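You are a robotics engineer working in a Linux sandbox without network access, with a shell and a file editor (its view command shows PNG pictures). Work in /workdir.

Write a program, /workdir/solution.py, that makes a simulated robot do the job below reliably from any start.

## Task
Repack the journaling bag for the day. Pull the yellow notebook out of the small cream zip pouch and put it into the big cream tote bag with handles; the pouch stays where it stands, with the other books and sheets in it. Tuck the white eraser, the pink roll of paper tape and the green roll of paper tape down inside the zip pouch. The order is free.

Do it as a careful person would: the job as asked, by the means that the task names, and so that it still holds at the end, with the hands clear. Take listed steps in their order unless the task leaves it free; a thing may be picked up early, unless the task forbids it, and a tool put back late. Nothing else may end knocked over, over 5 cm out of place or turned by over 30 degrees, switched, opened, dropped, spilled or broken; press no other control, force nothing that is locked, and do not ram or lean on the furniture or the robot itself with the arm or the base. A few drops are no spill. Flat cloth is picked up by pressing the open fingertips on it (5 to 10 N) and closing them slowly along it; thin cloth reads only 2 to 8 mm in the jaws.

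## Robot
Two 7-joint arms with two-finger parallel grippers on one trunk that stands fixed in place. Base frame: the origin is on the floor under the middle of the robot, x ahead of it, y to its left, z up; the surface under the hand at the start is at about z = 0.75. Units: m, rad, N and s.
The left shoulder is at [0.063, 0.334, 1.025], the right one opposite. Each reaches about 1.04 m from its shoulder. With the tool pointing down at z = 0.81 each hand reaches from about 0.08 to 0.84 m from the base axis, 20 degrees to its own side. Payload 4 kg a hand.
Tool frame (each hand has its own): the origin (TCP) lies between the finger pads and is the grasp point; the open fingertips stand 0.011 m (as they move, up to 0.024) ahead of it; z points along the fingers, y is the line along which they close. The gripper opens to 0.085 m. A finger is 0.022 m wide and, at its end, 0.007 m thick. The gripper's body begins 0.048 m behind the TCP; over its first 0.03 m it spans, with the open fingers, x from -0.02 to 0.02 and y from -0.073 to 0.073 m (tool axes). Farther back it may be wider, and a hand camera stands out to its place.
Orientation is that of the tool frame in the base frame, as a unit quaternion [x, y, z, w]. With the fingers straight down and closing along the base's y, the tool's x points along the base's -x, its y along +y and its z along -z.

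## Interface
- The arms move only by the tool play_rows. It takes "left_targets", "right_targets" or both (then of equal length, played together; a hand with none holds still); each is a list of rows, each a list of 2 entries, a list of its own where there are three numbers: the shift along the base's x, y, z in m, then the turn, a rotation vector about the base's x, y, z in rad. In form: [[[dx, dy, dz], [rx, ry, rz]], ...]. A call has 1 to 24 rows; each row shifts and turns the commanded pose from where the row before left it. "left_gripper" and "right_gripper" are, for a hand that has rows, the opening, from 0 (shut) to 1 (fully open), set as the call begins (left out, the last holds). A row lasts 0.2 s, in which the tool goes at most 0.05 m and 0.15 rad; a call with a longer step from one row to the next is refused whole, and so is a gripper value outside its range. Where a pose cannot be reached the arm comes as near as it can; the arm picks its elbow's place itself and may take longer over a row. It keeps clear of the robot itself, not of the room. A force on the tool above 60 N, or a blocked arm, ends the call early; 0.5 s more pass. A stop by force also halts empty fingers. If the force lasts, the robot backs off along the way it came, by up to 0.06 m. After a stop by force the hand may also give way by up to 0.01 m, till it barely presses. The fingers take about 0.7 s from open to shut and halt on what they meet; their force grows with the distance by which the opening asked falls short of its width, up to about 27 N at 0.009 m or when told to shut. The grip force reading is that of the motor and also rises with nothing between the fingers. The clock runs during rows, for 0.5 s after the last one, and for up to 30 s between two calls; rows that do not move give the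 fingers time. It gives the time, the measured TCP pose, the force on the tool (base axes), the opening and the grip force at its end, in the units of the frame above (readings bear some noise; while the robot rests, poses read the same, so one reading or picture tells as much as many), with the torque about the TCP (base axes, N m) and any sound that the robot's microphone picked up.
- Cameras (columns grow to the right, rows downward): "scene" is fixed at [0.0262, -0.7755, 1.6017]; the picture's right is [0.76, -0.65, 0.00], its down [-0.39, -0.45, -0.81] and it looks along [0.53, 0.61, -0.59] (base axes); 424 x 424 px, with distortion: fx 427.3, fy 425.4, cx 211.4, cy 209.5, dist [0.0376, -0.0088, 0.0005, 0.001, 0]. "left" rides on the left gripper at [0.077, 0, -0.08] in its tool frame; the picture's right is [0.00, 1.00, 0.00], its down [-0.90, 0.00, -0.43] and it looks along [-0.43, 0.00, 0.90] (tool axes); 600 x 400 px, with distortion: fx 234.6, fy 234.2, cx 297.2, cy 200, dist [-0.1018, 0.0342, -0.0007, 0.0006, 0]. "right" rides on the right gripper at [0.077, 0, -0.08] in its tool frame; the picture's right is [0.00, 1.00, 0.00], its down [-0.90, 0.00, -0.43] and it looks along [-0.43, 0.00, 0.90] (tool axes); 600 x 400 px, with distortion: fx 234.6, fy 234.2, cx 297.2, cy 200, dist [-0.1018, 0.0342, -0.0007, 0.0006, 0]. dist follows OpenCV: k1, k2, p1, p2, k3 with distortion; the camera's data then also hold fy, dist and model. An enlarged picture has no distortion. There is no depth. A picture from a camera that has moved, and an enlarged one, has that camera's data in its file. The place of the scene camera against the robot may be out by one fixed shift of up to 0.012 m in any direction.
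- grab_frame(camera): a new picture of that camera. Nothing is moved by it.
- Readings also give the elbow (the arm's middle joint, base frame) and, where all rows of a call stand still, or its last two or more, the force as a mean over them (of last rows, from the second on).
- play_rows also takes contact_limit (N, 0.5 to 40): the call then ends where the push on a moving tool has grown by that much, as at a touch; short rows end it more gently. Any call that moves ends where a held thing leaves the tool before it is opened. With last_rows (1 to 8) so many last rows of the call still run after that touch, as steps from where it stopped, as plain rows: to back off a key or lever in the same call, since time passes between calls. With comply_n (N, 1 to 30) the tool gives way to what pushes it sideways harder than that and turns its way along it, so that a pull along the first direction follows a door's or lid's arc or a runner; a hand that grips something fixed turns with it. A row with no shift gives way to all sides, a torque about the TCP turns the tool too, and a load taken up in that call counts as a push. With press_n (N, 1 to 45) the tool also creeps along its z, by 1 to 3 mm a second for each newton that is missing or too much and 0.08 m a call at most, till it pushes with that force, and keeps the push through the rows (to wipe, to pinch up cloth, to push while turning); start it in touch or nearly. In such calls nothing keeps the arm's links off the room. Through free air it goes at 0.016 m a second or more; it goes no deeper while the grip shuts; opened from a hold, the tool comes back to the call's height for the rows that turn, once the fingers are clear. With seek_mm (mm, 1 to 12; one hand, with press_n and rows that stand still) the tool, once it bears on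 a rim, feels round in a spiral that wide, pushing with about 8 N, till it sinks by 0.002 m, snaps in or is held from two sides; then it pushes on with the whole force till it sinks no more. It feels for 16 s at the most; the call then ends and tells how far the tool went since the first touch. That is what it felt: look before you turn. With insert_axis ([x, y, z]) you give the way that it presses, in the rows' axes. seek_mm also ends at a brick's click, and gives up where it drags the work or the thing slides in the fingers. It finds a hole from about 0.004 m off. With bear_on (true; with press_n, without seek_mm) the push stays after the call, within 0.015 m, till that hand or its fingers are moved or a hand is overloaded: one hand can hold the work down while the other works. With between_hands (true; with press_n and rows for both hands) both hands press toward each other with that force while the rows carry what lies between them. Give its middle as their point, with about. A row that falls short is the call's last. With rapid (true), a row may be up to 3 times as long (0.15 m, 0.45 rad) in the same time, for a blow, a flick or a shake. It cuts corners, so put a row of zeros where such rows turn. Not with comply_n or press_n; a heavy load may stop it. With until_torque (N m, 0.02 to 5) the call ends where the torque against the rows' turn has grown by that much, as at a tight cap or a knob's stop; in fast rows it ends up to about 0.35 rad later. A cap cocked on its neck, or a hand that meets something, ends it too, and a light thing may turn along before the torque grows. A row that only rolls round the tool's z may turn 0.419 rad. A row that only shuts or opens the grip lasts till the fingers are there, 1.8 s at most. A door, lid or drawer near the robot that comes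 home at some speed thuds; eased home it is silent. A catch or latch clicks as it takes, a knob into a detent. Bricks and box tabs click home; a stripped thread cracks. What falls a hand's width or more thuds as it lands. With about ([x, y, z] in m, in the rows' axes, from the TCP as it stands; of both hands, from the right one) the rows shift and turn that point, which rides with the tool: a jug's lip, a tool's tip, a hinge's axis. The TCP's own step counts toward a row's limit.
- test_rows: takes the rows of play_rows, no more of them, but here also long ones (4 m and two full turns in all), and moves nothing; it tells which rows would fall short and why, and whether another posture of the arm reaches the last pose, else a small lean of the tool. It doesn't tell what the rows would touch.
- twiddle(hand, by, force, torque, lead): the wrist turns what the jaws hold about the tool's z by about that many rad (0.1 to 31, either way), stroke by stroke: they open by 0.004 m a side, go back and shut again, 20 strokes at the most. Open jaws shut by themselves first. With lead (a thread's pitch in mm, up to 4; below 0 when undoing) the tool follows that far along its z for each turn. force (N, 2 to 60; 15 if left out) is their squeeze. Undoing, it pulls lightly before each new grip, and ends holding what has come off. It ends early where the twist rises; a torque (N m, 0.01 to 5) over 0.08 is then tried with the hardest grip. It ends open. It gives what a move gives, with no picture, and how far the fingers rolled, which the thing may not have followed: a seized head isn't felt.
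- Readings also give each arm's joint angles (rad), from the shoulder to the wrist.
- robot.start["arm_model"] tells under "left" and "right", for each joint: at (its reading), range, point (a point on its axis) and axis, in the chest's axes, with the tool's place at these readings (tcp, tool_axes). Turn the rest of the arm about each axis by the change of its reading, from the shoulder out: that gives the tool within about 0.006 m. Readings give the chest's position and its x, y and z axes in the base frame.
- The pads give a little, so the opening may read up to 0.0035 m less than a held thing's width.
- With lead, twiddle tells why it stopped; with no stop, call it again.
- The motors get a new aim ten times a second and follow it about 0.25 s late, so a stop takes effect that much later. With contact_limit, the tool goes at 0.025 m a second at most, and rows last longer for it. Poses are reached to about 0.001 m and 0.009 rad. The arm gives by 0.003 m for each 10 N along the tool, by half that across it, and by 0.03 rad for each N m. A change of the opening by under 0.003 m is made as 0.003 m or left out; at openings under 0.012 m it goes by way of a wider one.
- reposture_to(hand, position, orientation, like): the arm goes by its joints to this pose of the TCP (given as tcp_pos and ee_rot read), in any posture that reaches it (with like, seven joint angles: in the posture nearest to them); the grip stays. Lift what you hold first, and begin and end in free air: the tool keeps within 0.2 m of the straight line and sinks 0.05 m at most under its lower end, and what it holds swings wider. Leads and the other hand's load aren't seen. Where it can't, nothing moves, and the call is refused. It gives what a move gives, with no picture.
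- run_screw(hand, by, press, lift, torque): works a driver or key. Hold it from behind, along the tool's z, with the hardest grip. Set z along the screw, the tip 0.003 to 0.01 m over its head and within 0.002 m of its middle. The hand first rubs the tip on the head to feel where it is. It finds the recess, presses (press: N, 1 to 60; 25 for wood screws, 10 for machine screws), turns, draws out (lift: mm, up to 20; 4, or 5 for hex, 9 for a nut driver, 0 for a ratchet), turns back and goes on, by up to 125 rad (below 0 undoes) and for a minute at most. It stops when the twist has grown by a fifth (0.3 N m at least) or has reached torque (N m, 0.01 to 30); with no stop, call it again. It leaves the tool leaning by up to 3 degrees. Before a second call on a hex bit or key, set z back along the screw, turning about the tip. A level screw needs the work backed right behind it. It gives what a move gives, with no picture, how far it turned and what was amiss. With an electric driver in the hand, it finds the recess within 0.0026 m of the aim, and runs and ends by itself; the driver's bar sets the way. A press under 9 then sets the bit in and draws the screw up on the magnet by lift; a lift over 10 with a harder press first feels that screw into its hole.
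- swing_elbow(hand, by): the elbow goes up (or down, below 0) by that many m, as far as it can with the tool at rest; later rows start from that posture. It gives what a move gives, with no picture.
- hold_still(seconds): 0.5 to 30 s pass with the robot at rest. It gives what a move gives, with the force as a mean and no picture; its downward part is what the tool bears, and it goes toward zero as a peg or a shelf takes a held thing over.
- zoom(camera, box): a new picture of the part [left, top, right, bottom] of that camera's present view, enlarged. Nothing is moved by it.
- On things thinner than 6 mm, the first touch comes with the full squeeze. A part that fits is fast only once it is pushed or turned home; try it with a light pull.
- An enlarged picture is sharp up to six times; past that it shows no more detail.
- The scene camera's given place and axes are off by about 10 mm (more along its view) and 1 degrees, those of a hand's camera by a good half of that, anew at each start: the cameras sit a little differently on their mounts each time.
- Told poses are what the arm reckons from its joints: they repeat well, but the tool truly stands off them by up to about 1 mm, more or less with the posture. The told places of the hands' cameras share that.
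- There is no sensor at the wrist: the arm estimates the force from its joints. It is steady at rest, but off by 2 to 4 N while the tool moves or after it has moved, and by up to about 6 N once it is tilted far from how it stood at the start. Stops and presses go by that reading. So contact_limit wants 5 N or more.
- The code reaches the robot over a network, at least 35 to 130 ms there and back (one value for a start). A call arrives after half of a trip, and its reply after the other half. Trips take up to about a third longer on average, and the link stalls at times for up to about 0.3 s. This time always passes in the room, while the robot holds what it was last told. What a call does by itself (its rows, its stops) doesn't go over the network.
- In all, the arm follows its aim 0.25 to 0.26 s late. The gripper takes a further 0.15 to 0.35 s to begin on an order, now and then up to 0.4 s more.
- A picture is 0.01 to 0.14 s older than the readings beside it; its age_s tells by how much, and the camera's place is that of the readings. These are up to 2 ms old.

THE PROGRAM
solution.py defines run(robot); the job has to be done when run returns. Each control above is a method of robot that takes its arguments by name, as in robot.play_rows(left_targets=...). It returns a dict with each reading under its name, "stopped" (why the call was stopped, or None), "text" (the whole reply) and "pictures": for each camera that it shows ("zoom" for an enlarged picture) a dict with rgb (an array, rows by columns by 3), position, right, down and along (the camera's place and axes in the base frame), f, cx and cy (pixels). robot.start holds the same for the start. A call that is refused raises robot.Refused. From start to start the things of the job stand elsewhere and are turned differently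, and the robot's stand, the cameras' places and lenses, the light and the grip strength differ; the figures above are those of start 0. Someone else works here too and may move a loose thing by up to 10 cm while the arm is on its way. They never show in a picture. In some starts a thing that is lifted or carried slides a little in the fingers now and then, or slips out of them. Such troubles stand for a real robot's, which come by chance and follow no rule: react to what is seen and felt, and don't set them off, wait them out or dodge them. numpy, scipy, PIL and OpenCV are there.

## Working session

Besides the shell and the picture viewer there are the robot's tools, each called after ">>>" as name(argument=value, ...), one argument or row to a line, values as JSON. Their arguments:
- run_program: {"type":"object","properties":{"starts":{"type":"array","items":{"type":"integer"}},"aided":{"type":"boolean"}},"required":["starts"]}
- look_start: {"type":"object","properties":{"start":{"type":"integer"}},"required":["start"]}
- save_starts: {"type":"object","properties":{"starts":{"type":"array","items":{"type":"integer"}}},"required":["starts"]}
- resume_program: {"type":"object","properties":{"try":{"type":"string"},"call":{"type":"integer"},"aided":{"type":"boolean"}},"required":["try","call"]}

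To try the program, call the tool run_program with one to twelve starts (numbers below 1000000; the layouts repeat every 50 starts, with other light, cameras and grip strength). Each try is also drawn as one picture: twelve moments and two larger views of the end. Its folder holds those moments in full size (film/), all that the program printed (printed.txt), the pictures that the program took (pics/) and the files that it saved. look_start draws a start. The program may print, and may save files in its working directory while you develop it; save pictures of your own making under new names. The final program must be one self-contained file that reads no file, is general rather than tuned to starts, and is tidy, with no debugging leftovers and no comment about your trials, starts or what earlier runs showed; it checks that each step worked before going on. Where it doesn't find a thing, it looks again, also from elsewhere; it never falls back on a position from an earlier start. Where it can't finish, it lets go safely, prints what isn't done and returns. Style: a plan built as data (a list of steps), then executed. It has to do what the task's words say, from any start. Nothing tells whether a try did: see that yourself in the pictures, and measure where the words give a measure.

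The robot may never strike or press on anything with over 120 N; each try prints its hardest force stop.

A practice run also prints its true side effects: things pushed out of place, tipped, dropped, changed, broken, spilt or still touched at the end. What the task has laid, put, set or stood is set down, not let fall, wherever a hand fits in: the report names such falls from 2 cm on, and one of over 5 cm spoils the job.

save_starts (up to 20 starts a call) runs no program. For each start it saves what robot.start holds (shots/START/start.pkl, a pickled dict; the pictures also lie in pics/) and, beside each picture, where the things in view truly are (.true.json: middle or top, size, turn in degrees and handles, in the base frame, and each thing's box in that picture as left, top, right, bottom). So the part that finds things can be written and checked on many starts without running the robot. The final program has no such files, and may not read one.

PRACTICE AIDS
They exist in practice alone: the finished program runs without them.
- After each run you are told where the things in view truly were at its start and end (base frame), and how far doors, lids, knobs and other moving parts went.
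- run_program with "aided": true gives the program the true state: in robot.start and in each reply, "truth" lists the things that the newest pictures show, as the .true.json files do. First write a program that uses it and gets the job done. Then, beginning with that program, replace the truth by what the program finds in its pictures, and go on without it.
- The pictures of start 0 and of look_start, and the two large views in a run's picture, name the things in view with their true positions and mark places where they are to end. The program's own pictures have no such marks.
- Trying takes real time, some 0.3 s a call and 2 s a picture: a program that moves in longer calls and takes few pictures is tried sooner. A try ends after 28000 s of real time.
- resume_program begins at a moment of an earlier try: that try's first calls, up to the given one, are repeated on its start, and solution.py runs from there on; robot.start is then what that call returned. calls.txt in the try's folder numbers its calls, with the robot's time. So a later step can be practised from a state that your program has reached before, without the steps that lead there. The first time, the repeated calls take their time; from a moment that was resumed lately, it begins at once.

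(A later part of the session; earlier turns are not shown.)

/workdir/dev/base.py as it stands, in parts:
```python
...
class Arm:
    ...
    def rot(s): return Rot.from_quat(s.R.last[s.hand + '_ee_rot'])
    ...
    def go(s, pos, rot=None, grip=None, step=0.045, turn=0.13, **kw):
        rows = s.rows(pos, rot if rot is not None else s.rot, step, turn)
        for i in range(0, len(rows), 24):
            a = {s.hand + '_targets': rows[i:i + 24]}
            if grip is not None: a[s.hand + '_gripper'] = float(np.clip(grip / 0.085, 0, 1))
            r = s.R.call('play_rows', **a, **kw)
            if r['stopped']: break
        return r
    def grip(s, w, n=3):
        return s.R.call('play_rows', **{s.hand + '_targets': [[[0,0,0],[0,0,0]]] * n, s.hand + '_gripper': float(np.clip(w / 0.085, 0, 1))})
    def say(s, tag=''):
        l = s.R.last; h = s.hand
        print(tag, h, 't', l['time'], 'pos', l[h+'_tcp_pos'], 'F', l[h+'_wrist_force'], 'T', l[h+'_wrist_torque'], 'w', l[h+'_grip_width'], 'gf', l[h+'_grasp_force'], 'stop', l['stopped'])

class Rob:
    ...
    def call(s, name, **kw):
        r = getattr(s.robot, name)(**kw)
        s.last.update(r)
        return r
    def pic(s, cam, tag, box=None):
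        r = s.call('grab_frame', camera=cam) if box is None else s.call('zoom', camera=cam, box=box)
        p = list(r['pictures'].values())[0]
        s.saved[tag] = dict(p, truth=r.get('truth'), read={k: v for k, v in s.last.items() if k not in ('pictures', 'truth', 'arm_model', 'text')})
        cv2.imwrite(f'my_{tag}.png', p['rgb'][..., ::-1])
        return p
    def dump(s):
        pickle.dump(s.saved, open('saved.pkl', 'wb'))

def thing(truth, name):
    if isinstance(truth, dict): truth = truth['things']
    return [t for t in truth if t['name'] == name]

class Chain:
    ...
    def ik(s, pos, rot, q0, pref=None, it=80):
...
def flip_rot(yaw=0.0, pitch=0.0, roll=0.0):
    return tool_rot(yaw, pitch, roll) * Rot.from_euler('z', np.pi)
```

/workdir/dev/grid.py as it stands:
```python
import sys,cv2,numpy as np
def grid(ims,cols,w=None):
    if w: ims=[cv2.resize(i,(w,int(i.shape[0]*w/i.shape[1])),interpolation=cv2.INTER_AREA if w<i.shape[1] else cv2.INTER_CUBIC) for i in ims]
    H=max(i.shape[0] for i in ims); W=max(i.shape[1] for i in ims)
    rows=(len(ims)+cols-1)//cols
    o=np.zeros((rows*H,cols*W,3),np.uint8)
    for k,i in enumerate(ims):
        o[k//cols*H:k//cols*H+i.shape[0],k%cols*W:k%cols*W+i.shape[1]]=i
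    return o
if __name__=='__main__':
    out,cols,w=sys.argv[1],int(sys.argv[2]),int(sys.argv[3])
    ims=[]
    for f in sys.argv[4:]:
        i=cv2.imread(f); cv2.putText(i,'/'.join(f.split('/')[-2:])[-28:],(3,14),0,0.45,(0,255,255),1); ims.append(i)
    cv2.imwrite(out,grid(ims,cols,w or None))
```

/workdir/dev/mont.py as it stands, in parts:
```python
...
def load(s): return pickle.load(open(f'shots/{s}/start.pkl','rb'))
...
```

>>> run_program(
  starts=[0],
  aided=true,
)

```text
start 0: the program ran to its end; ended at 38 s after 31 calls; force stops 0; side effects: none; picture: runs/006_start0/film.png
truly, at the start (base frame, m): yellow notebook middle [0.677, -0.456, 0.808], turned 82.0 degrees; canvas tote bag middle [0.968, -0.276, 0.834]; eraser middle [0.296, -0.218, 0.756], turned -161.0 degrees; canvas zip pouch middle [0.671, -0.455, 0.808]; washi tape roll middle [0.48, -0.378, 0.757], turned 70.0 degrees; washi tape roll middle [0.452, -0.069, 0.757], turned -22.0 degrees
truly, at the end (base frame, m): yellow notebook middle [0.677, -0.456, 0.808], turned 82.0 degrees; canvas tote bag middle [0.968, -0.276, 0.834]; eraser middle [0.296, -0.218, 0.756], turned -161.0 degrees; canvas zip pouch middle [0.671, -0.455, 0.808]; washi tape roll middle [0.48, -0.378, 0.757], turned 70.0 degrees; washi tape roll middle [0.452, -0.069, 0.757], turned -22.0 degrees; flowered planner strap middle [0.962, -0.27, 0.878], turned to -0.0 degrees (shut 0.0, open 90.0); flowered planner cover middle [0.958, -0.27, 0.821], turned to 0.0 degrees (shut 0.0, open 180.0); flowered planner middle [0.976, -0.27, 0.819], turned 179.0 degrees; black journal cover middle [0.924, -0.245, 0.807], turned to 1.0 degrees (shut 0.0, open 180.0); black journal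 middle [0.935, -0.245, 0.805], turned -80.0 degrees; pouch zip slider middle [0.763, -0.464, 0.875], turned 169.0 degrees; zip pull middle [0.759, -0.478, 0.877], turned to -5.7 degrees (shut 0.0, open 25.0); lobster clasp middle [0.757, -0.503, 0.847], turned to -1.8 degrees (shut 0.0, open 110.0); white memo book cover middle [0.68, -0.433, 0.804], turned to -0.0 degrees (shut 0.0, open 180.0); white memo book middle [0.679, -0.439, 0.803], turned -89.0 degrees
truly, parts that move: zip pull turns from 0 (shut) to 25 (open) degrees: -5.7 at the start, -5.7 to -5.7 on the way, -5.7 at the end; lobster clasp turns from 0 (shut) to 110 (open) degrees: -1.8 at the start, -1.8 to -1.8 on the way, -1.8 at the end; yellow notebook cover turns from 0 (shut) to 180 (open) degrees: 0 at the start, 0 to 0 on the way, 0 at the end; grey notebook cover turns from 0 (shut) to 180 (open) degrees: -0 at the start, -0 to -0 on the way, -0 at the end; white memo book cover turns from 0 (shut) to 180 (open) degrees: -0 at the start, -0 to -0 on the way, -0 at the end; key ring turns from 0 (shut) to 120 (open) degrees: -2.6 at the start, -2.6 to -2.6 on the way, -2.6 at the end; black sticker album cover turns from 0 (shut) to 180 (open) degrees: -0 at the start, -0 to -0 on the way, -0 at the end; swivel eye turns from 0 (shut) to 175 (open) degrees: 3.5 at the start, 3.5 to 3.5 on the way, 3.5 at the end
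name': 'black sticker album', 'centre': [0.679, -0.43, 0.799], 'size': [0.096, 0.128, 0.003], 'yaw': -97.0, 'tilt': 89, 'foot_top_z': [0.751, 0.847]}
{'name': 'canvas tote bag', 'centre': [0.968, -0.276, 0.834], 'corners': [[1.055, -0.398, 0.751], [1.05, -0.152, 0.751], [0.81, -0.212, 0.901], [0.821, -0.365, 0.893]], 'top_z': 0.959}
{'name': 'canvas zip pouch', 'centre': [0.671, -0.455, 0.808], 'corners': [[0.759, -0.435, 0.75], [0.592, -0.413, 0.75], [0.583, -0.476, 0.751], [0.751, -0.499, 0.75]], 'top_z': 0.878}
{'name': 'flowered planner', 'centre': [0.976, -0.27, 0.819], 'size': [0.135, 0.185, 0.032], 'yaw': 179.0, 'tilt': 90, 'foot_top_z': [0.751, 0.886]}
{'name': 'grey notebook', 'centre': [0.67, -0.47, 0.802], 'size': [0.103, 0.144, 0.015], 'yaw': 83.0, 'tilt': 91, 'foot_top_z': [0.751, 0.854]}
{'name': 'kraft card', 'centre': [0.666, -0.481, 0.807], 'corners': [[0.711, -0.485, 0.863], [0.622, -0.473, 0.863], [0.621, -0.477, 0.751], [0.711, -0.489, 0.751]], 'top_z': 0.863, 'own_corners': [[0.621, -0.477, 0.751], [0.711, -0.489, 0.751], [0.711, -0.485, 0.863], [0.622, -0.473, 0.863]], 'lies_open': 0.11}
{'name': 'paper scrap', 'centre': [0.749, -0.304, 0.75], 'corners': [[0.756, -0.308, 0.75], [0.746, -0.296, 0.75], [0.742, -0.3, 0.75], [0.752, -0.312, 0.75]], 'top_z': 0.75, 'own_corners': [[0.742, -0.3, 0.75], [0.752, -0.312, 0.75], [0.756, -0.308, 0.75], [0.746, -0.296, 0.75]], 'lies_open': 1.0}
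{'name': 'pouch zip slider', 'centre': [0.763, -0.464, 0.875], 'size': [0.011, 0.009, 0.005], 'yaw': 169.0, 'tilt': 4, 'foot_top_z': [0.873, 0.878]}
{'name': 'sticker sheet', 'centre': [0.663, -0.478, 0.805], 'corners': [[0.724, -0.485, 0.859], [0.603, -0.469, 0.859], [0.602, -0.471, 0.751], [0.723, -0.487, 0.751]], 'top_z': 0.859, 'own_corners': [[0.602, -0.471, 0.751], [0.723, -0.487, 0.751], [0.724, -0.485, 0.859], [0.603, -0.469, 0.859]], 'lies_open': 0.1}
{'name': 'sticker sheet', 'centre': [0.663, -0.479, 0.807], 'corners': [[0.72, -0.485, 0.862], [0.606, -0.469, 0.862], [0.605, -0.473, 0.751], [0.72, -0.489, 0.751]], 'top_z': 0.862, 'own_corners': [[0.605, -0.473, 0.751], [0.72, -0.489, 0.751], [0.72, -0.485, 0.862], [0.606, -0.469, 0.862]], 'lies_open': 0.1}
{'name': 'white memo book', 'centre': [0.679, -0.439, 0.803], 'size': [0.104, 0.146, 0.011], 'yaw': -89.0, 'tilt': 90, 'foot_top_z': [0.751, 0.855]}
{'name': 'yellow notebook', 'centre': [0.677, -0.456, 0.808], 'size': [0.114, 0.156, 0.01], 'yaw': 82.0, 'tilt': 90, 'foot_top_z': [0.751, 0.865]}
```

```bash
cd /workdir; d=runs/006_start0; head -36 $d/printed.txt | cut -c1-200;  python3 dev/grid.py v/a.png 3 0 $d/my_p?z.png; python3 dev/grid.py v/b.png 3 0 $d/my_t?z.png $d/my_t1.png
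```

```text
p0 [ 0.63596376 -0.455       1.03263653] 2.2991070631714216e-16
p0 right t 15.0 pos [0.6358, -0.4546, 1.0325] F [0.0, -1.6, -0.8] T [0.33, -0.23, 0.1] w 0.0852 gf 0.0 stop None
[-0.314, 0.398, -0.051, 1.501, -0.138, 0.819, 0.346] []
p1 [ 0.63596365 -0.37915341  1.01233428] 4.3083469508170246e-16
p1 right t 16.6 pos [0.6358, -0.3808, 1.0134] F [-0.3, -1.4, 0.1] T [0.52, 0.0, 0.13] w 0.0852 gf 0.0 stop None
[0.328, 0.412, 0.258, 1.644, 0.52, 0.733, -0.34] []
p2 [ 0.63596365 -0.53084659  1.01233428] 2.5814550549204364e-16
p2 right t 18.9 pos [0.6362, -0.5294, 1.0114] F [0.7, -1.6, -1.3] T [0.41, -0.3, 0.06] w 0.0852 gf 0.1 stop None
[-0.747, 0.641, -0.234, 1.265, -0.494, 1.117, 0.661] []
p3 [ 0.54330475 -0.455       0.99922731] 5.0198521182409685e-16
p3 right t 21.9 pos [0.5434, -0.4553, 0.9994] F [0.4, -1.3, -1.2] T [0.21, -0.22, 0.26] w 0.0852 gf 0.0 stop None
[-1.497, 0.777, -1.534, 2.321, -0.93, -0.538, 1.529] []
p4 [ 0.72254257 -0.455       1.02942881] 0.09785570749802495
p4 right t 26.1 pos [0.708, -0.4546, 1.0264] F [0.1, -0.5, 0.5] T [0.05, 0.01, 0.11] w 0.0852 gf 0.0 stop None
[-0.393, 1.086, -1.335, 0.454, -1.998, -1.852, 3.067] ['right hand out of reach, approached as far as the arm can: row 8 (row 8: joint 7 at its end (1 is at the shoulder); short by 0.014 m and 0.07 ra
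t0 [ 0.79413201 -0.276       1.08608282] 4.0252376693115747e-16
t0 right t 28.5 pos [0.7938, -0.2764, 1.0872] F [-0.2, -0.8, -1.3] T [0.34, -0.41, 0.13] w 0.0852 gf 0.0 stop None
[-0.548, 0.855, -1.295, 1.538, -1.335, -0.845, 1.847] []
t1 [ 0.86411754 -0.276       1.10303187] 1.6979708233002934e-16
t1 right t 30.8 pos [0.8656, -0.277, 1.1035] F [-0.1, 0.6, 0.0] T [0.09, -0.15, 0.03] w 0.0852 gf 0.1 stop None
[-0.274, 1.005, -1.333, 0.806, -1.763, -1.162, 2.581] []
t2 [ 0.82808137 -0.16039431  1.08272556] 3.344234269288578e-16
t2 right t 32.3 pos [0.8277, -0.1628, 1.0839] F [-1.6, -0.9, -0.8] T [0.41, -0.4, 0.19] w 0.0852 gf 0.1 stop None
[0.14, 0.965, -0.962, 0.962, -1.414, -1.356, 2.108] []
t3 [ 0.826147   -0.42308627  1.08672326] 3.654044928184207e-16
t3 right t 35.4 pos [0.8266, -0.4186, 1.0858] F [0.0, -2.3, 0.0] T [0.27, -0.02, 0.32] w 0.0852 gf 0.0 stop None
[-0.84, 1.339, -1.862, 1.086, -1.927, -0.939, 2.897] []
t4 [ 0.92700267 -0.276       1.07296845] 2.3554602351244245e-16
t4 right t 38.2 pos [0.9264, -0.278, 1.0723] F [0.5, -1.2, 0.5] T [0.24, -0.1, 0.1] w 0.0852 gf 0.0 stop None
[-0.136, 1.152, -1.412, 0.504, -1.63, -1.157, 2.733] []
{'name': 'black journal', 'centre': [0.935, -0.245, 0.805], 'size': [0.108, 0.176, 0.017], 'yaw': -80.0, 'tilt': 90, 'foot_top_z': [0.751, 0.859]}
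{'name': 'black sticker album', 'centre': [0.679, -0.43, 0.799], 'size': [0.096, 0.128, 0.003], 'yaw': -97.0, 'tilt': 89, 'foot_top_z': [0.751, 0.847]}
{'name': 'canvas tote bag', 'centre': [0.968, -0.276, 0.834], 'corners': [[1.055, -0.398, 0.751], [1.05, -0.152, 0.751], [0.81, -0.212, 0.901], [0.821, -0.365, 0.893]], 'top_z': 0.959}
{'name': 'canvas zip pouch', 'centre': [0.671, -0.455, 0.808], 'corners': [[0.759, -0.435, 0.75], [0.592, -0.413, 0.75], [0.583, -0.476, 0.751], [0.751, -0.499, 0.75]], 'top_z': 0.878}
{'name': 'flowered planner', 'centre': [0.976, -0.27, 0.819], 'size': [0.135, 0.185, 0.032], 'yaw': 179.0, 'tilt': 90, 'foot_top_z': [0.751, 0.886]}
{'name': 'grey notebook', 'centre': [0.67, -0.47, 0.802], 'size': [0.103, 0.144, 0.015], 'yaw': 83.0, 'tilt': 91, 'foot_top_z': [0.751, 0.854]}
```

View /workdir/v/a.png

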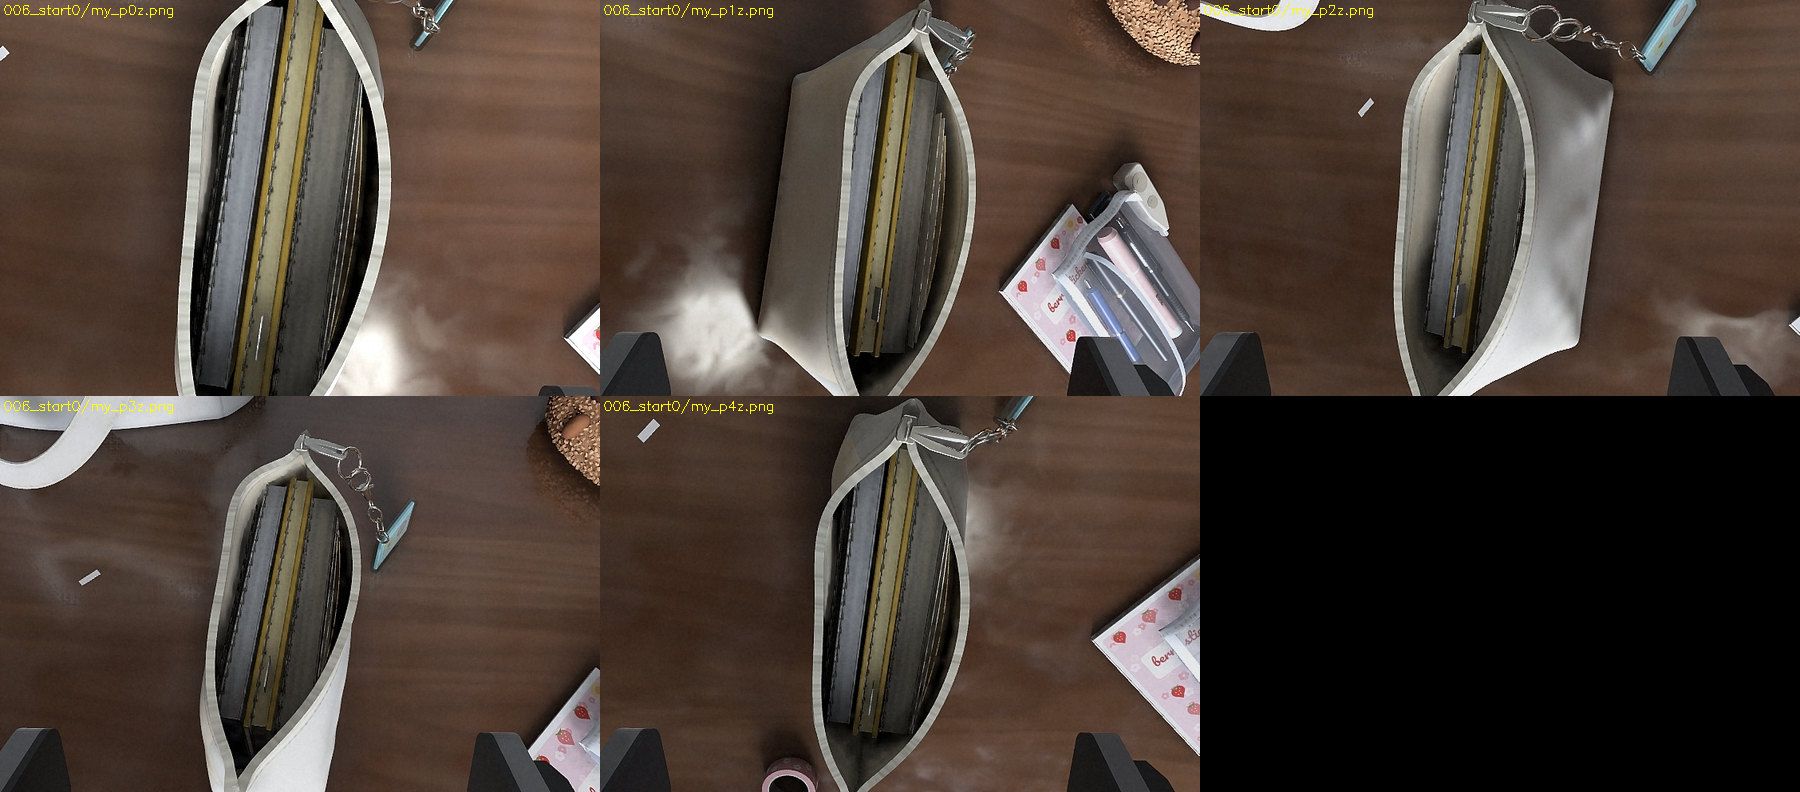

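View /workdir/v/b.png

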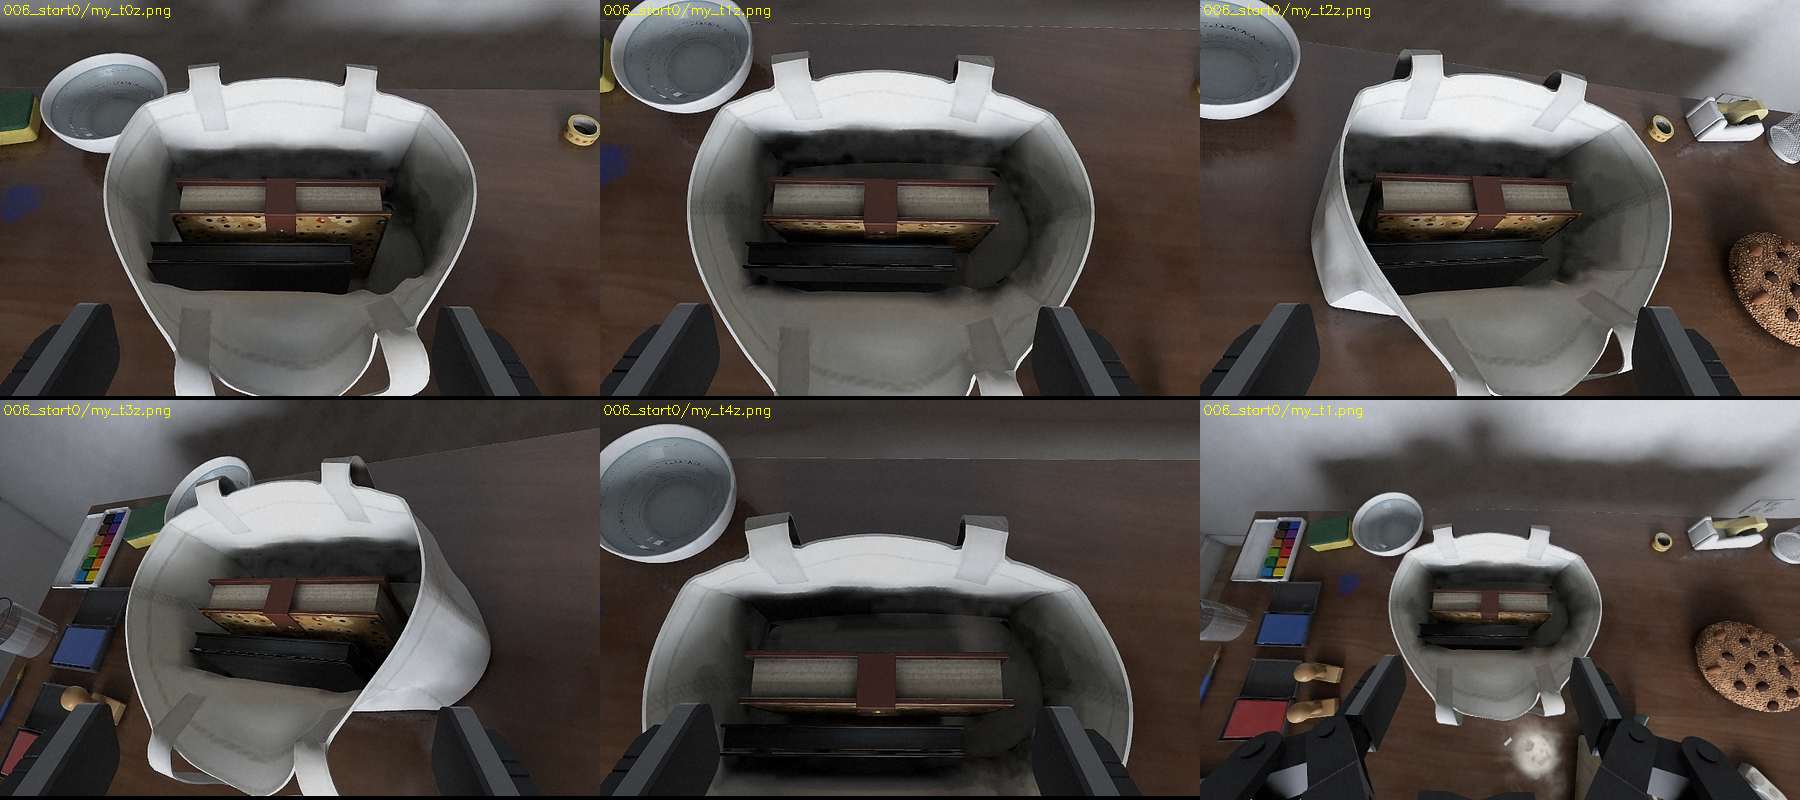

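```bash
cd /workdir; cat > dev/geo.py <<'E'
import numpy as np, cv2, pickle
def proj(p, X):
    d = np.asarray(X, float) - p['position']
    z = d @ p['along']; x = d @ p['right'] / z; y = d @ p['down'] / z
    if p.get('dist') is not None:
        k1, k2, p1, p2, k3 = p['dist']; r = x * x + y * y; s = 1 + r * (k1 + r * (k2 + r * k3))
        x, y = x * s + 2 * p1 * x * y + p2 * (r + 2 * x * x), y * s + p1 * (r + 2 * y * y) + 2 * p2 * x * y
    return np.stack([p['cx'] + p['f'] * x, p['cy'] + p.get('fy', p['f']) * y], -1)
def ray(p, uv):
    uv = np.asarray(uv, float)
    K = np.array([[p['f'], 0, p['cx']], [0, p.get('fy', p['f']), p['cy']], [0, 0, 1]])
    n = cv2.undistortPoints(uv.reshape(-1, 1, 2), K, p.get('dist')).reshape(uv.shape)
    return n[..., :1] * p['right'] + n[..., 1:] * p['down'] + p['along']
def atz(p, uv, z):
    d = ray(p, uv); return p['position'] + d * ((z - p['position'][2]) / d[..., 2:])
def ortho(p, x0, x1, y0, y1, z, res):
    xs = np.arange(x1, x0, -res); ys = np.arange(y1, y0, -res)
    X = np.stack(np.broadcast_arrays(xs[:, None], ys[None], z), -1)
    uv = proj(p, X).astype(np.float32)
    return cv2.remap(p['rgb'], uv[..., 0], uv[..., 1], cv2.INTER_LINEAR)
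E
cat > dev/t2.py <<'E'
from geo import *
import sys
S=pickle.load(open('../runs/006_start0/saved.pkl','rb'))
def sweep(ref,others,zs):
    p=S[ref]; H,W=p['rgb'].shape[:2]
    uv=np.stack(np.meshgrid(np.arange(W),np.arange(H)),-1).astype(float)
    d=ray(p,uv)
    g=lambda q: np.log(cv2.cvtColor(q['rgb'],cv2.COLOR_RGB2GRAY).astype(np.float32)+20)
    bl=lambda a: cv2.GaussianBlur(a,(0,0),3.5)
    a=g(p); a=cv2.GaussianBlur(a,(0,0),0.8); ma=bl(a); va=bl(a*a)-ma*ma
    C=[]
    for z in zs:
        X=p['position']+d*((z-p['position'][2])/d[...,2:]); cs=[]
        for o in others:
            m=proj(S[o],X).astype(np.float32)
            b=cv2.remap(cv2.GaussianBlur(g(S[o]),(0,0),0.8),m[...,0],m[...,1],cv2.INTER_LINEAR)
            mb=bl(b); vb=bl(b*b)-mb*mb
            cs.append((bl(a*b)-ma*mb)/np.sqrt((va+2e-5)*(vb+2e-5)))
        cs=np.sort(cs,0)[1:]
        C.append(cs.mean(0))
    C=np.array(C); k=C.argmax(0); z=zs[k]
    X=p['position']+d*((z[...,None]-p['position'][2])/d[...,2:])
    return X,C.max(0)
zs=np.arange(0.745,0.98,0.001)
out=[]
for ref,oth in [('t1z',['t0z','t2z','t3z','t4z','t1']),('t0z',['t1z','t2z','t3z','t4z']),('p4z',['p0z','p1z','p2z','p3z'])]:
    oth=[o for o in oth if o!='t1']
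    X,c=sweep(ref,oth,zs); np.save(f'/tmp/{ref}.npy',np.dstack([X,c]))
    v=cv2.applyColorMap(np.clip((X[...,2]-0.745)/0.235*255,0,255).astype(np.uint8),cv2.COLORMAP_TURBO); v[c<0.6]=0
    im=S[ref]['rgb'][...,::-1].copy()
    out.append(np.hstack([im,v]))
cv2.imwrite('../v/a.png',np.vstack(out))
E
cd dev; time python3 t2.py; python3 -c "import matplotlib; print(matplotlib.__version__)"
```

```text
real	1m19.058s
user	1m8.760s
sys	0m15.301s
Traceback (most recent call last):
  File "<string>", line 1, in <module>
    import matplotlib; print(matplotlib.__version__)
    ^^^^^^^^^^^^^^^^^
ModuleNotFoundError: No module named 'matplotlib'
```

View /workdir/v/a.png

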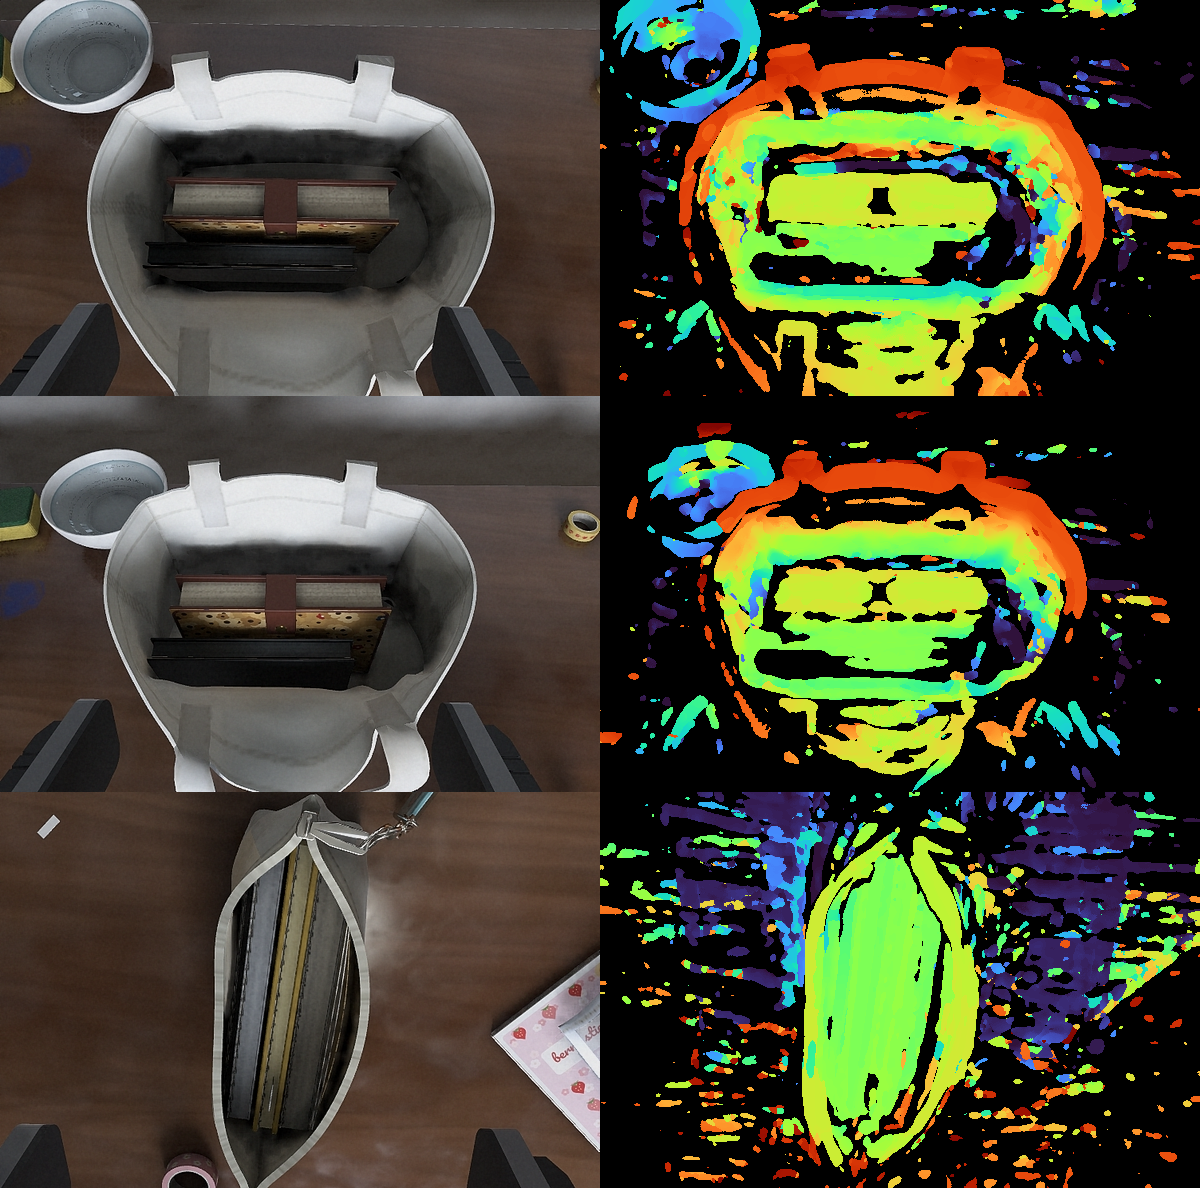

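```bash
cd /workdir/dev; cat > t3.py <<'E'
import numpy as np
np.set_printoptions(precision=3,suppress=True)
A=np.load('/tmp/t0z.npy'); B=np.load('/tmp/t1z.npy'); P=np.load('/tmp/p4z.npy')
def med(A,u,v,r=3):
    w=A[max(v-r,0):v+r+1,u-r:u+r+1].reshape(-1,4); w=w[np.argsort(-w[:,3])[:max(5,len(w)//3)]]; return np.median(w,0)
print('t0 centre col')
for v in range(70,396,12): print(v,med(A,285,v))
print('t1 centre col')
for v in range(280,396,12): print(v,med(B,290,v))
print('rim t0')
for u,v in [(285,78),(205,66),(360,66),(150,105),(420,108),(107,180),(475,190),(125,255),(455,245),(165,325),(410,310),(215,365),(285,392),(345,378),(372,340)]: print(u,v,med(A,u,v,2))
print('pouch')
for u,v in [(305,35),(270,72),(235,100),(222,150),(220,220),(220,290),(230,345),(255,392),(290,350),(330,300),(355,245),(363,190),(355,135),(330,85),(285,180),(258,180),(315,180)]: print(u,v,med(P,u,v,2))
E
python3 t3.py
```

```text
t0 centre col
70 [ 1.053 -0.27   0.94   0.942]
82 [ 1.044 -0.272  0.939  0.963]
94 [ 1.009 -0.272  0.957  0.524]
106 [ 1.041 -0.271  0.915  0.66 ]
118 [ 1.089 -0.269  0.849  0.325]
130 [ 1.037 -0.27   0.883  0.951]
142 [ 1.043 -0.268  0.858  0.988]
154 [ 1.037 -0.27   0.853  0.982]
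166 [ 1.039 -0.27   0.825  0.57 ]
178 [ 0.982 -0.269  0.884  0.875]
190 [ 0.973 -0.272  0.881  0.707]
202 [ 0.963 -0.272  0.88   0.657]
214 [ 0.95  -0.269  0.885  0.855]
226 [ 0.948 -0.27   0.86   0.852]
238 [ 0.943 -0.271  0.855  0.868]
250 [ 0.932 -0.27   0.855  0.847]
262 [ 0.919 -0.271  0.855  0.852]
274 [ 0.911 -0.27   0.854  0.726]
286 [ 0.899 -0.27   0.846  0.892]
298 [ 0.89  -0.27   0.853  0.924]
310 [ 0.866 -0.27   0.885  0.764]
322 [ 0.864 -0.271  0.871  0.927]
334 [ 0.851 -0.271  0.877  0.806]
346 [ 0.848 -0.27   0.869  0.927]
358 [ 0.835 -0.271  0.882  0.768]
370 [ 0.826 -0.271  0.882  0.634]
382 [ 0.821 -0.271  0.885  0.573]
394 [ 0.812 -0.271  0.886  0.551]
t1 centre col
280 [ 0.903 -0.273  0.883  0.532]
292 [ 0.9   -0.274  0.828  0.977]
304 [ 0.887 -0.274  0.864  0.924]
316 [ 0.88  -0.275  0.888  0.705]
328 [ 0.869 -0.273  0.862  0.888]
340 [ 0.863 -0.273  0.873  0.911]
352 [ 0.852 -0.274  0.869  0.814]
364 [ 0.846 -0.273  0.874  0.869]
376 [ 0.838 -0.274  0.881  0.767]
388 [ 0.829 -0.274  0.881  0.949]
rim t0
285 78 [ 1.046 -0.272  0.939  0.963]
205 66 [ 1.046 -0.206  0.951  0.932]
360 66 [ 1.045 -0.331  0.951  0.938]
150 105 [ 1.018 -0.164  0.939  0.915]
420 108 [ 1.015 -0.379  0.938  0.977]
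107 180 [ 0.922 -0.161  0.971  0.635]
475 190 [ 0.938 -0.407  0.935  0.844]
125 255 [ 0.887 -0.169  0.939  0.542]
455 245 [ 0.931 -0.412  0.862  0.538]
165 325 [ 0.845 -0.198  0.925  0.59 ]
410 310 [ 0.855 -0.351  0.923  0.543]
215 365 [ 0.827 -0.228  0.911  0.384]
285 392 [ 0.813 -0.271  0.886  0.546]
345 378 [ 0.83  -0.314  0.842  0.289]
372 340 [ 0.84  -0.325  0.913  0.529]
pouch
305 35 [ 0.745 -0.461  0.769  0.397]
270 72 [ 0.74  -0.444  0.867  0.675]
235 100 [ 0.729 -0.429  0.873  0.855]
222 150 [ 0.702 -0.42   0.86   0.847]
220 220 [ 0.665 -0.419  0.857  0.885]
220 290 [ 0.634 -0.419  0.875  0.838]
230 345 [ 0.604 -0.422  0.877  0.817]
255 392 [ 0.637 -0.442  0.949  0.594]
290 350 [ 0.592 -0.453  0.867  0.821]
330 300 [ 0.631 -0.474  0.878  0.756]
355 245 [ 0.662 -0.484  0.879  0.925]
363 190 [ 0.687 -0.485  0.875  0.966]
355 135 [ 0.714 -0.482  0.875  0.906]
330 85 [ 0.736 -0.471  0.873  0.908]
285 180 [ 0.685 -0.45   0.855  0.765]
258 180 [ 0.684 -0.438  0.852  0.926]
315 180 [ 0.686 -0.464  0.855  0.768]
```

```bash
cd /workdir; cat >> dev/base.py <<'E'

PREF = np.array([0, 0.5, 0, 1.2, 0, 1.2, 0])
def repost(R, hand, pos, rot, seed=None):
    C = Chain(R.robot.start if 'arm_model' in R.robot.start else pickle.load(open('/workdir/shots/0/start.pkl', 'rb')), hand)
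    q, e = C.ik(np.array(pos), rot, PREF if seed is None else seed, PREF if seed is None else seed)
    return R.call('reposture_to', hand=hand, position=list(map(float, pos)), orientation=rot.as_quat().tolist(), like=q.tolist())
def brief(truth, names=None):
    for t in truth:
        if names is None or any(n in t['name'] for n in names):
            print('    ', t['name'], t['centre'], {k: t[k] for k in ('yaw', 'tilt', 'foot_top_z', 'top_z', 'now') if k in t})
def notes(r):
    return [l for l in r['text'].split('\n') if ':' not in l[:24] or 'reach' in l]
E
cat > dev/e3.py <<'E'
def run(robot):
    R = Rob(robot)
    tr = robot.start['truth']
    N = np.array(thing(tr, 'yellow notebook')[0]['centre'])
    A = R.right
    r = R.left.go([0.35, 0.4, 1.2])
    repost(R, 'right', [0.42, -0.48, 0.95], flip_rot(0, 0))
    for w in [0.0, 0.02, 0.045, 0.085]:
        A.go([0.42, -0.48, 0.785], flip_rot(), grip=w); A.grip(w); A.say('pre')
        A.go([0.42, -0.48, 0.75], step=0.002, contact_limit=6); A.say('touch')
        R.call('hold_still', seconds=0.5); A.say('still')
        A.go([0.42, -0.48, 0.785])
    yaw = np.radians(-7.6); rot = flip_rot(yaw, 0)
    u = np.array([np.cos(yaw), np.sin(yaw), 0])
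    A.go([0.42, -0.48, 1.0], rot, grip=0.024)
    A.go([N[0], N[1], 0.95], rot); A.say('above'); R.pic('right', 'a'); 
    A.go([N[0], N[1], 0.895], rot); A.say('above'); R.pic('right', 'b');  R.pic('right', 'bz', [200, 200, 400, 400])
    A.go([N[0], N[1], 0.865], rot, step=0.002, contact_limit=5); A.say('down'); R.pic('right', 'cz', [200, 200, 400, 400])
    brief(R.saved['cz']['truth'], ['note', 'book', 'canvas zip'])
    R.dump()
E
cat dev/base.py dev/e3.py > solution.py
```

```text
(no output)
```

>>> run_program(
  starts=[0],
  aided=true,
)

```text
start 0: the program ran to its end; ended at 49 s after 30 calls; force stops 0; side effects: memo book is still touched; sticker sheet is still touched; picture: runs/007_start0/film.png
truly, at the start (base frame, m): yellow notebook middle [0.677, -0.456, 0.808], turned 82.0 degrees; canvas tote bag middle [0.968, -0.276, 0.834]; eraser middle [0.296, -0.218, 0.756], turned -161.0 degrees; canvas zip pouch middle [0.671, -0.455, 0.808]; washi tape roll middle [0.48, -0.378, 0.757], turned 70.0 degrees; washi tape roll middle [0.452, -0.069, 0.757], turned -22.0 degrees
truly, at the end (base frame, m): yellow notebook middle [0.677, -0.456, 0.808], turned 83.0 degrees; canvas tote bag middle [0.968, -0.276, 0.834]; eraser middle [0.296, -0.218, 0.756], turned -161.0 degrees; canvas zip pouch middle [0.671, -0.455, 0.808]; washi tape roll middle [0.48, -0.378, 0.757], turned 70.0 degrees; washi tape roll middle [0.452, -0.069, 0.757], turned -22.0 degrees; yellow notebook cover middle [0.678, -0.449, 0.807], turned to 0.0 degrees (shut 0.0, open 180.0); grey notebook cover middle [0.672, -0.462, 0.803], turned to -0.0 degrees (shut 0.0, open 180.0); kraft card middle [0.666, -0.482, 0.807], its own corners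 [[0.621, -0.477, 0.751], [0.711, -0.489, 0.751], [0.711, -0.485, 0.863], [0.622, -0.474, 0.863]], 11% lying open; sticker sheet middle [0.663, -0.48, 0.807], its own corners [[0.605, -0.473, 0.751], [0.72, -0.489, 0.751], [0.72, -0.486, 0.862], [0.605, -0.47, 0.862]], 9% lying open; sticker sheet middle [0.663, -0.478, 0.805], its own corners [[0.602, -0.471, 0.751], [0.723, -0.487, 0.751], [0.724, -0.485, 0.859], [0.603, -0.469, 0.859]], 10% lying open; grey notebook middle [0.67, -0.47, 0.802], turned 83.0 degrees; white memo book middle [0.679, -0.44, 0.803], turned -100.0 degrees; white memo book cover middle [0.68, -0.434, 0.804], turned to -0.0 degrees (shut 0.0, open 180.0); black sticker album middle [0.679, -0.431, 0.799], turned -98.0 degrees; black sticker album cover middle [0.679, -0.428, 0.8], turned to -0.0 degrees (shut 0.0, open 180.0)
truly, parts that move: grey notebook cover turns from 0 (shut) to 180 (open) degrees: -0 at the start, -0 to -0 on the way, -0 at the end; yellow notebook cover turns from 0 (shut) to 180 (open) degrees: 0 at the start, 0 to 0 on the way, 0 at the end; white memo book cover turns from 0 (shut) to 180 (open) degrees: -0 at the start, -0 to -0 on the way, -0 at the end; pink sticker book cover turns from 0 (shut) to 180 (open) degrees: -0 at the start, -0 to -0 on the way, -0 at the end; zip pull turns from 0 (shut) to 25 (open) degrees: -5.7 at the start, -5.7 to -5.7 on the way, -5.7 at the end; lobster clasp turns from 0 (shut) to 110 (open) degrees: -1.8 at the start, -1.8 to -1.8 on the way, -1.8 at the end; key ring turns from 0 (shut) to 120 (open) degrees: -2.6 at the start, -2.6 to -2.6 on the way, -2.6 at the end; black sticker album cover turns from 0 (shut) to 180 (open) degrees: -0 at the start, -0 to -0 on the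 way, -0 at the end
] F [0.1, -0.8, -1.0] T [0.3, -0.12, 0.0] w 0.02 gf 0.0 stop None
touch right t 25.5 pos [0.4209, -0.4797, 0.774] F [0.0, -0.3, 1.6] T [0.3, -0.14, -0.04] w 0.02 gf 0.0 stop stopped in row 9 (right hand): the force on the tool changed by as much as was asked; the commanded pose now lies on the row's line, as far along as the tool got
still right t 26.5 pos [0.4208, -0.4797, 0.774] F [-0.2, -0.2, 1.2] T [0.3, -0.14, -0.05] w 0.02 gf 0.2 stop None
pre right t 29.6 pos [0.4208, -0.48, 0.7847] F [0.4, 0.2, -0.1] T [0.27, -0.05, 0.07] w 0.0448 gf 0.1 stop None
touch right t 32.2 pos [0.4211, -0.4799, 0.7714] F [1.1, 0.4, 1.6] T [0.22, 0.09, 0.14] w 0.0448 gf 0.1 stop stopped in row 10 (right hand): the force on the tool changed by as much as was asked; the commanded pose now lies on the row's line, as far along as the tool got
still right t 33.2 pos [0.421, -0.4799, 0.7714] F [0.9, 0.5, 1.4] T [0.21, 0.09, 0.14] w 0.0448 gf 0.3 stop None
pre right t 36.4 pos [0.4204, -0.4795, 0.7849] F [0.1, 1.1, -1.2] T [0.04, -0.03, 0.04] w 0.0848 gf 0.0 stop None
touch right t 39.8 pos [0.4206, -0.4792, 0.7607] F [0.5, -0.9, 2.3] T [0.32, -0.07, -0.04] w 0.0848 gf 0.6 stop stopped in row 15 (right hand): the force on the tool changed by as much as was asked; the commanded pose now lies on the row's line, as far along as the tool got
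still right t 40.9 pos [0.4207, -0.4792, 0.7608] F [0.4, -0.7, 2.0] T [0.31, -0.06, -0.04] w 0.0848 gf 0.3 stop None
above right t 45.1 pos [0.6772, -0.4561, 0.9498] F [-0.3, -0.3, 0.9] T [0.03, -0.14, 0.14] w 0.0236 gf 0.1 stop None
above right t 46.1 pos [0.6764, -0.4566, 0.8951] F [-0.4, 0.1, 0.8] T [0.08, -0.12, 0.12] w 0.0236 gf 0.0 stop None
down right t 49.1 pos [0.6768, -0.457, 0.8785] F [0.8, 0.1, 2.1] T [0.1, 0.03, 0.14] w 0.024 gf 0.2 stop stopped in row 12 (right hand): the force on the tool changed by as much as was asked; the commanded pose now lies on the row's line, as far along as the tool got
     yellow notebook [0.677, -0.456, 0.808] {'yaw': 83.0, 'tilt': 90, 'foot_top_z': [0.751, 0.865]}
     canvas zip pouch [0.671, -0.455, 0.808] {'top_z': 0.878}
     yellow notebook cover [0.678, -0.449, 0.807] {'now': 0.0}
     grey notebook cover [0.672, -0.462, 0.803] {'now': -0.0}
     grey notebook [0.67, -0.47, 0.802] {'yaw': 83.0, 'tilt': 91, 'foot_top_z': [0.751, 0.854]}
     white memo book [0.679, -0.44, 0.803] {'yaw': -99.0, 'tilt': 89, 'foot_top_z': [0.751, 0.855]}
     white memo book cover [0.68, -0.434, 0.804] {'now': -0.0}
```

```bash
cd /workdir; d=$(ls -d runs/* | tail -1); cat $d/printed.txt | cut -c1-200; cat $d/calls.txt | tail -12; python3 dev/grid.py v/a.png 2 0 $d/my_*.png
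```

```text
pre right t 16.8 pos [0.4196, -0.4804, 0.7851] F [-0.4, -0.5, 0.2] T [0.2, -0.09, 0.12] w 0.0 gf 20.5 stop None
touch right t 19.0 pos [0.42, -0.4805, 0.7735] F [0.0, -1.1, 1.0] T [0.37, -0.06, 0.13] w 0.0 gf 20.7 stop stopped in row 8 (right hand): the force on the tool changed by as much as was asked; the com
still right t 20.1 pos [0.4199, -0.4805, 0.7735] F [0.0, -1.1, 0.6] T [0.38, -0.04, 0.13] w 0.0 gf 20.5 stop None
pre right t 23.2 pos [0.4205, -0.4794, 0.7846] F [0.1, -0.8, -1.0] T [0.3, -0.12, 0.0] w 0.02 gf 0.0 stop None
touch right t 25.5 pos [0.4209, -0.4797, 0.774] F [0.0, -0.3, 1.6] T [0.3, -0.14, -0.04] w 0.02 gf 0.0 stop stopped in row 9 (right hand): the force on the tool changed by as much as was asked; the co
still right t 26.5 pos [0.4208, -0.4797, 0.774] F [-0.2, -0.2, 1.2] T [0.3, -0.14, -0.05] w 0.02 gf 0.2 stop None
pre right t 29.6 pos [0.4208, -0.48, 0.7847] F [0.4, 0.2, -0.1] T [0.27, -0.05, 0.07] w 0.0448 gf 0.1 stop None
touch right t 32.2 pos [0.4211, -0.4799, 0.7714] F [1.1, 0.4, 1.6] T [0.22, 0.09, 0.14] w 0.0448 gf 0.1 stop stopped in row 10 (right hand): the force on the tool changed by as much as was asked; the 
still right t 33.2 pos [0.421, -0.4799, 0.7714] F [0.9, 0.5, 1.4] T [0.21, 0.09, 0.14] w 0.0448 gf 0.3 stop None
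pre right t 36.4 pos [0.4204, -0.4795, 0.7849] F [0.1, 1.1, -1.2] T [0.04, -0.03, 0.04] w 0.0848 gf 0.0 stop None
touch right t 39.8 pos [0.4206, -0.4792, 0.7607] F [0.5, -0.9, 2.3] T [0.32, -0.07, -0.04] w 0.0848 gf 0.6 stop stopped in row 15 (right hand): the force on the tool changed by as much as was asked; t
still right t 40.9 pos [0.4207, -0.4792, 0.7608] F [0.4, -0.7, 2.0] T [0.31, -0.06, -0.04] w 0.0848 gf 0.3 stop None
above right t 45.1 pos [0.6772, -0.4561, 0.9498] F [-0.3, -0.3, 0.9] T [0.03, -0.14, 0.14] w 0.0236 gf 0.1 stop None
above right t 46.1 pos [0.6764, -0.4566, 0.8951] F [-0.4, 0.1, 0.8] T [0.08, -0.12, 0.12] w 0.0236 gf 0.0 stop None
down right t 49.1 pos [0.6768, -0.457, 0.8785] F [0.8, 0.1, 2.1] T [0.1, 0.03, 0.14] w 0.024 gf 0.2 stop stopped in row 12 (right hand): the force on the tool changed by as much as was asked; the comm
     yellow notebook [0.677, -0.456, 0.808] {'yaw': 83.0, 'tilt': 90, 'foot_top_z': [0.751, 0.865]}
     canvas zip pouch [0.671, -0.455, 0.808] {'top_z': 0.878}
     yellow notebook cover [0.678, -0.449, 0.807] {'now': 0.0}
     grey notebook cover [0.672, -0.462, 0.803] {'now': -0.0}
     grey notebook [0.67, -0.47, 0.802] {'yaw': 83.0, 'tilt': 91, 'foot_top_z': [0.751, 0.854]}
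     white memo book [0.679, -0.44, 0.803] {'yaw': -99.0, 'tilt': 89, 'foot_top_z': [0.751, 0.855]}
     white memo book cover [0.68, -0.434, 0.804] {'now': -0.0}
19 36.4 s play_rows
20 39.8 s play_rows
21 40.9 s hold_still
22 41.6 s play_rows
23 43.4 s play_rows
24 45.1 s play_rows
25 45.2 s grab_frame
26 46.1 s play_rows
27 46.2 s grab_frame
28 46.2 s zoom
29 49.1 s play_rows
30 49.2 s zoom
```

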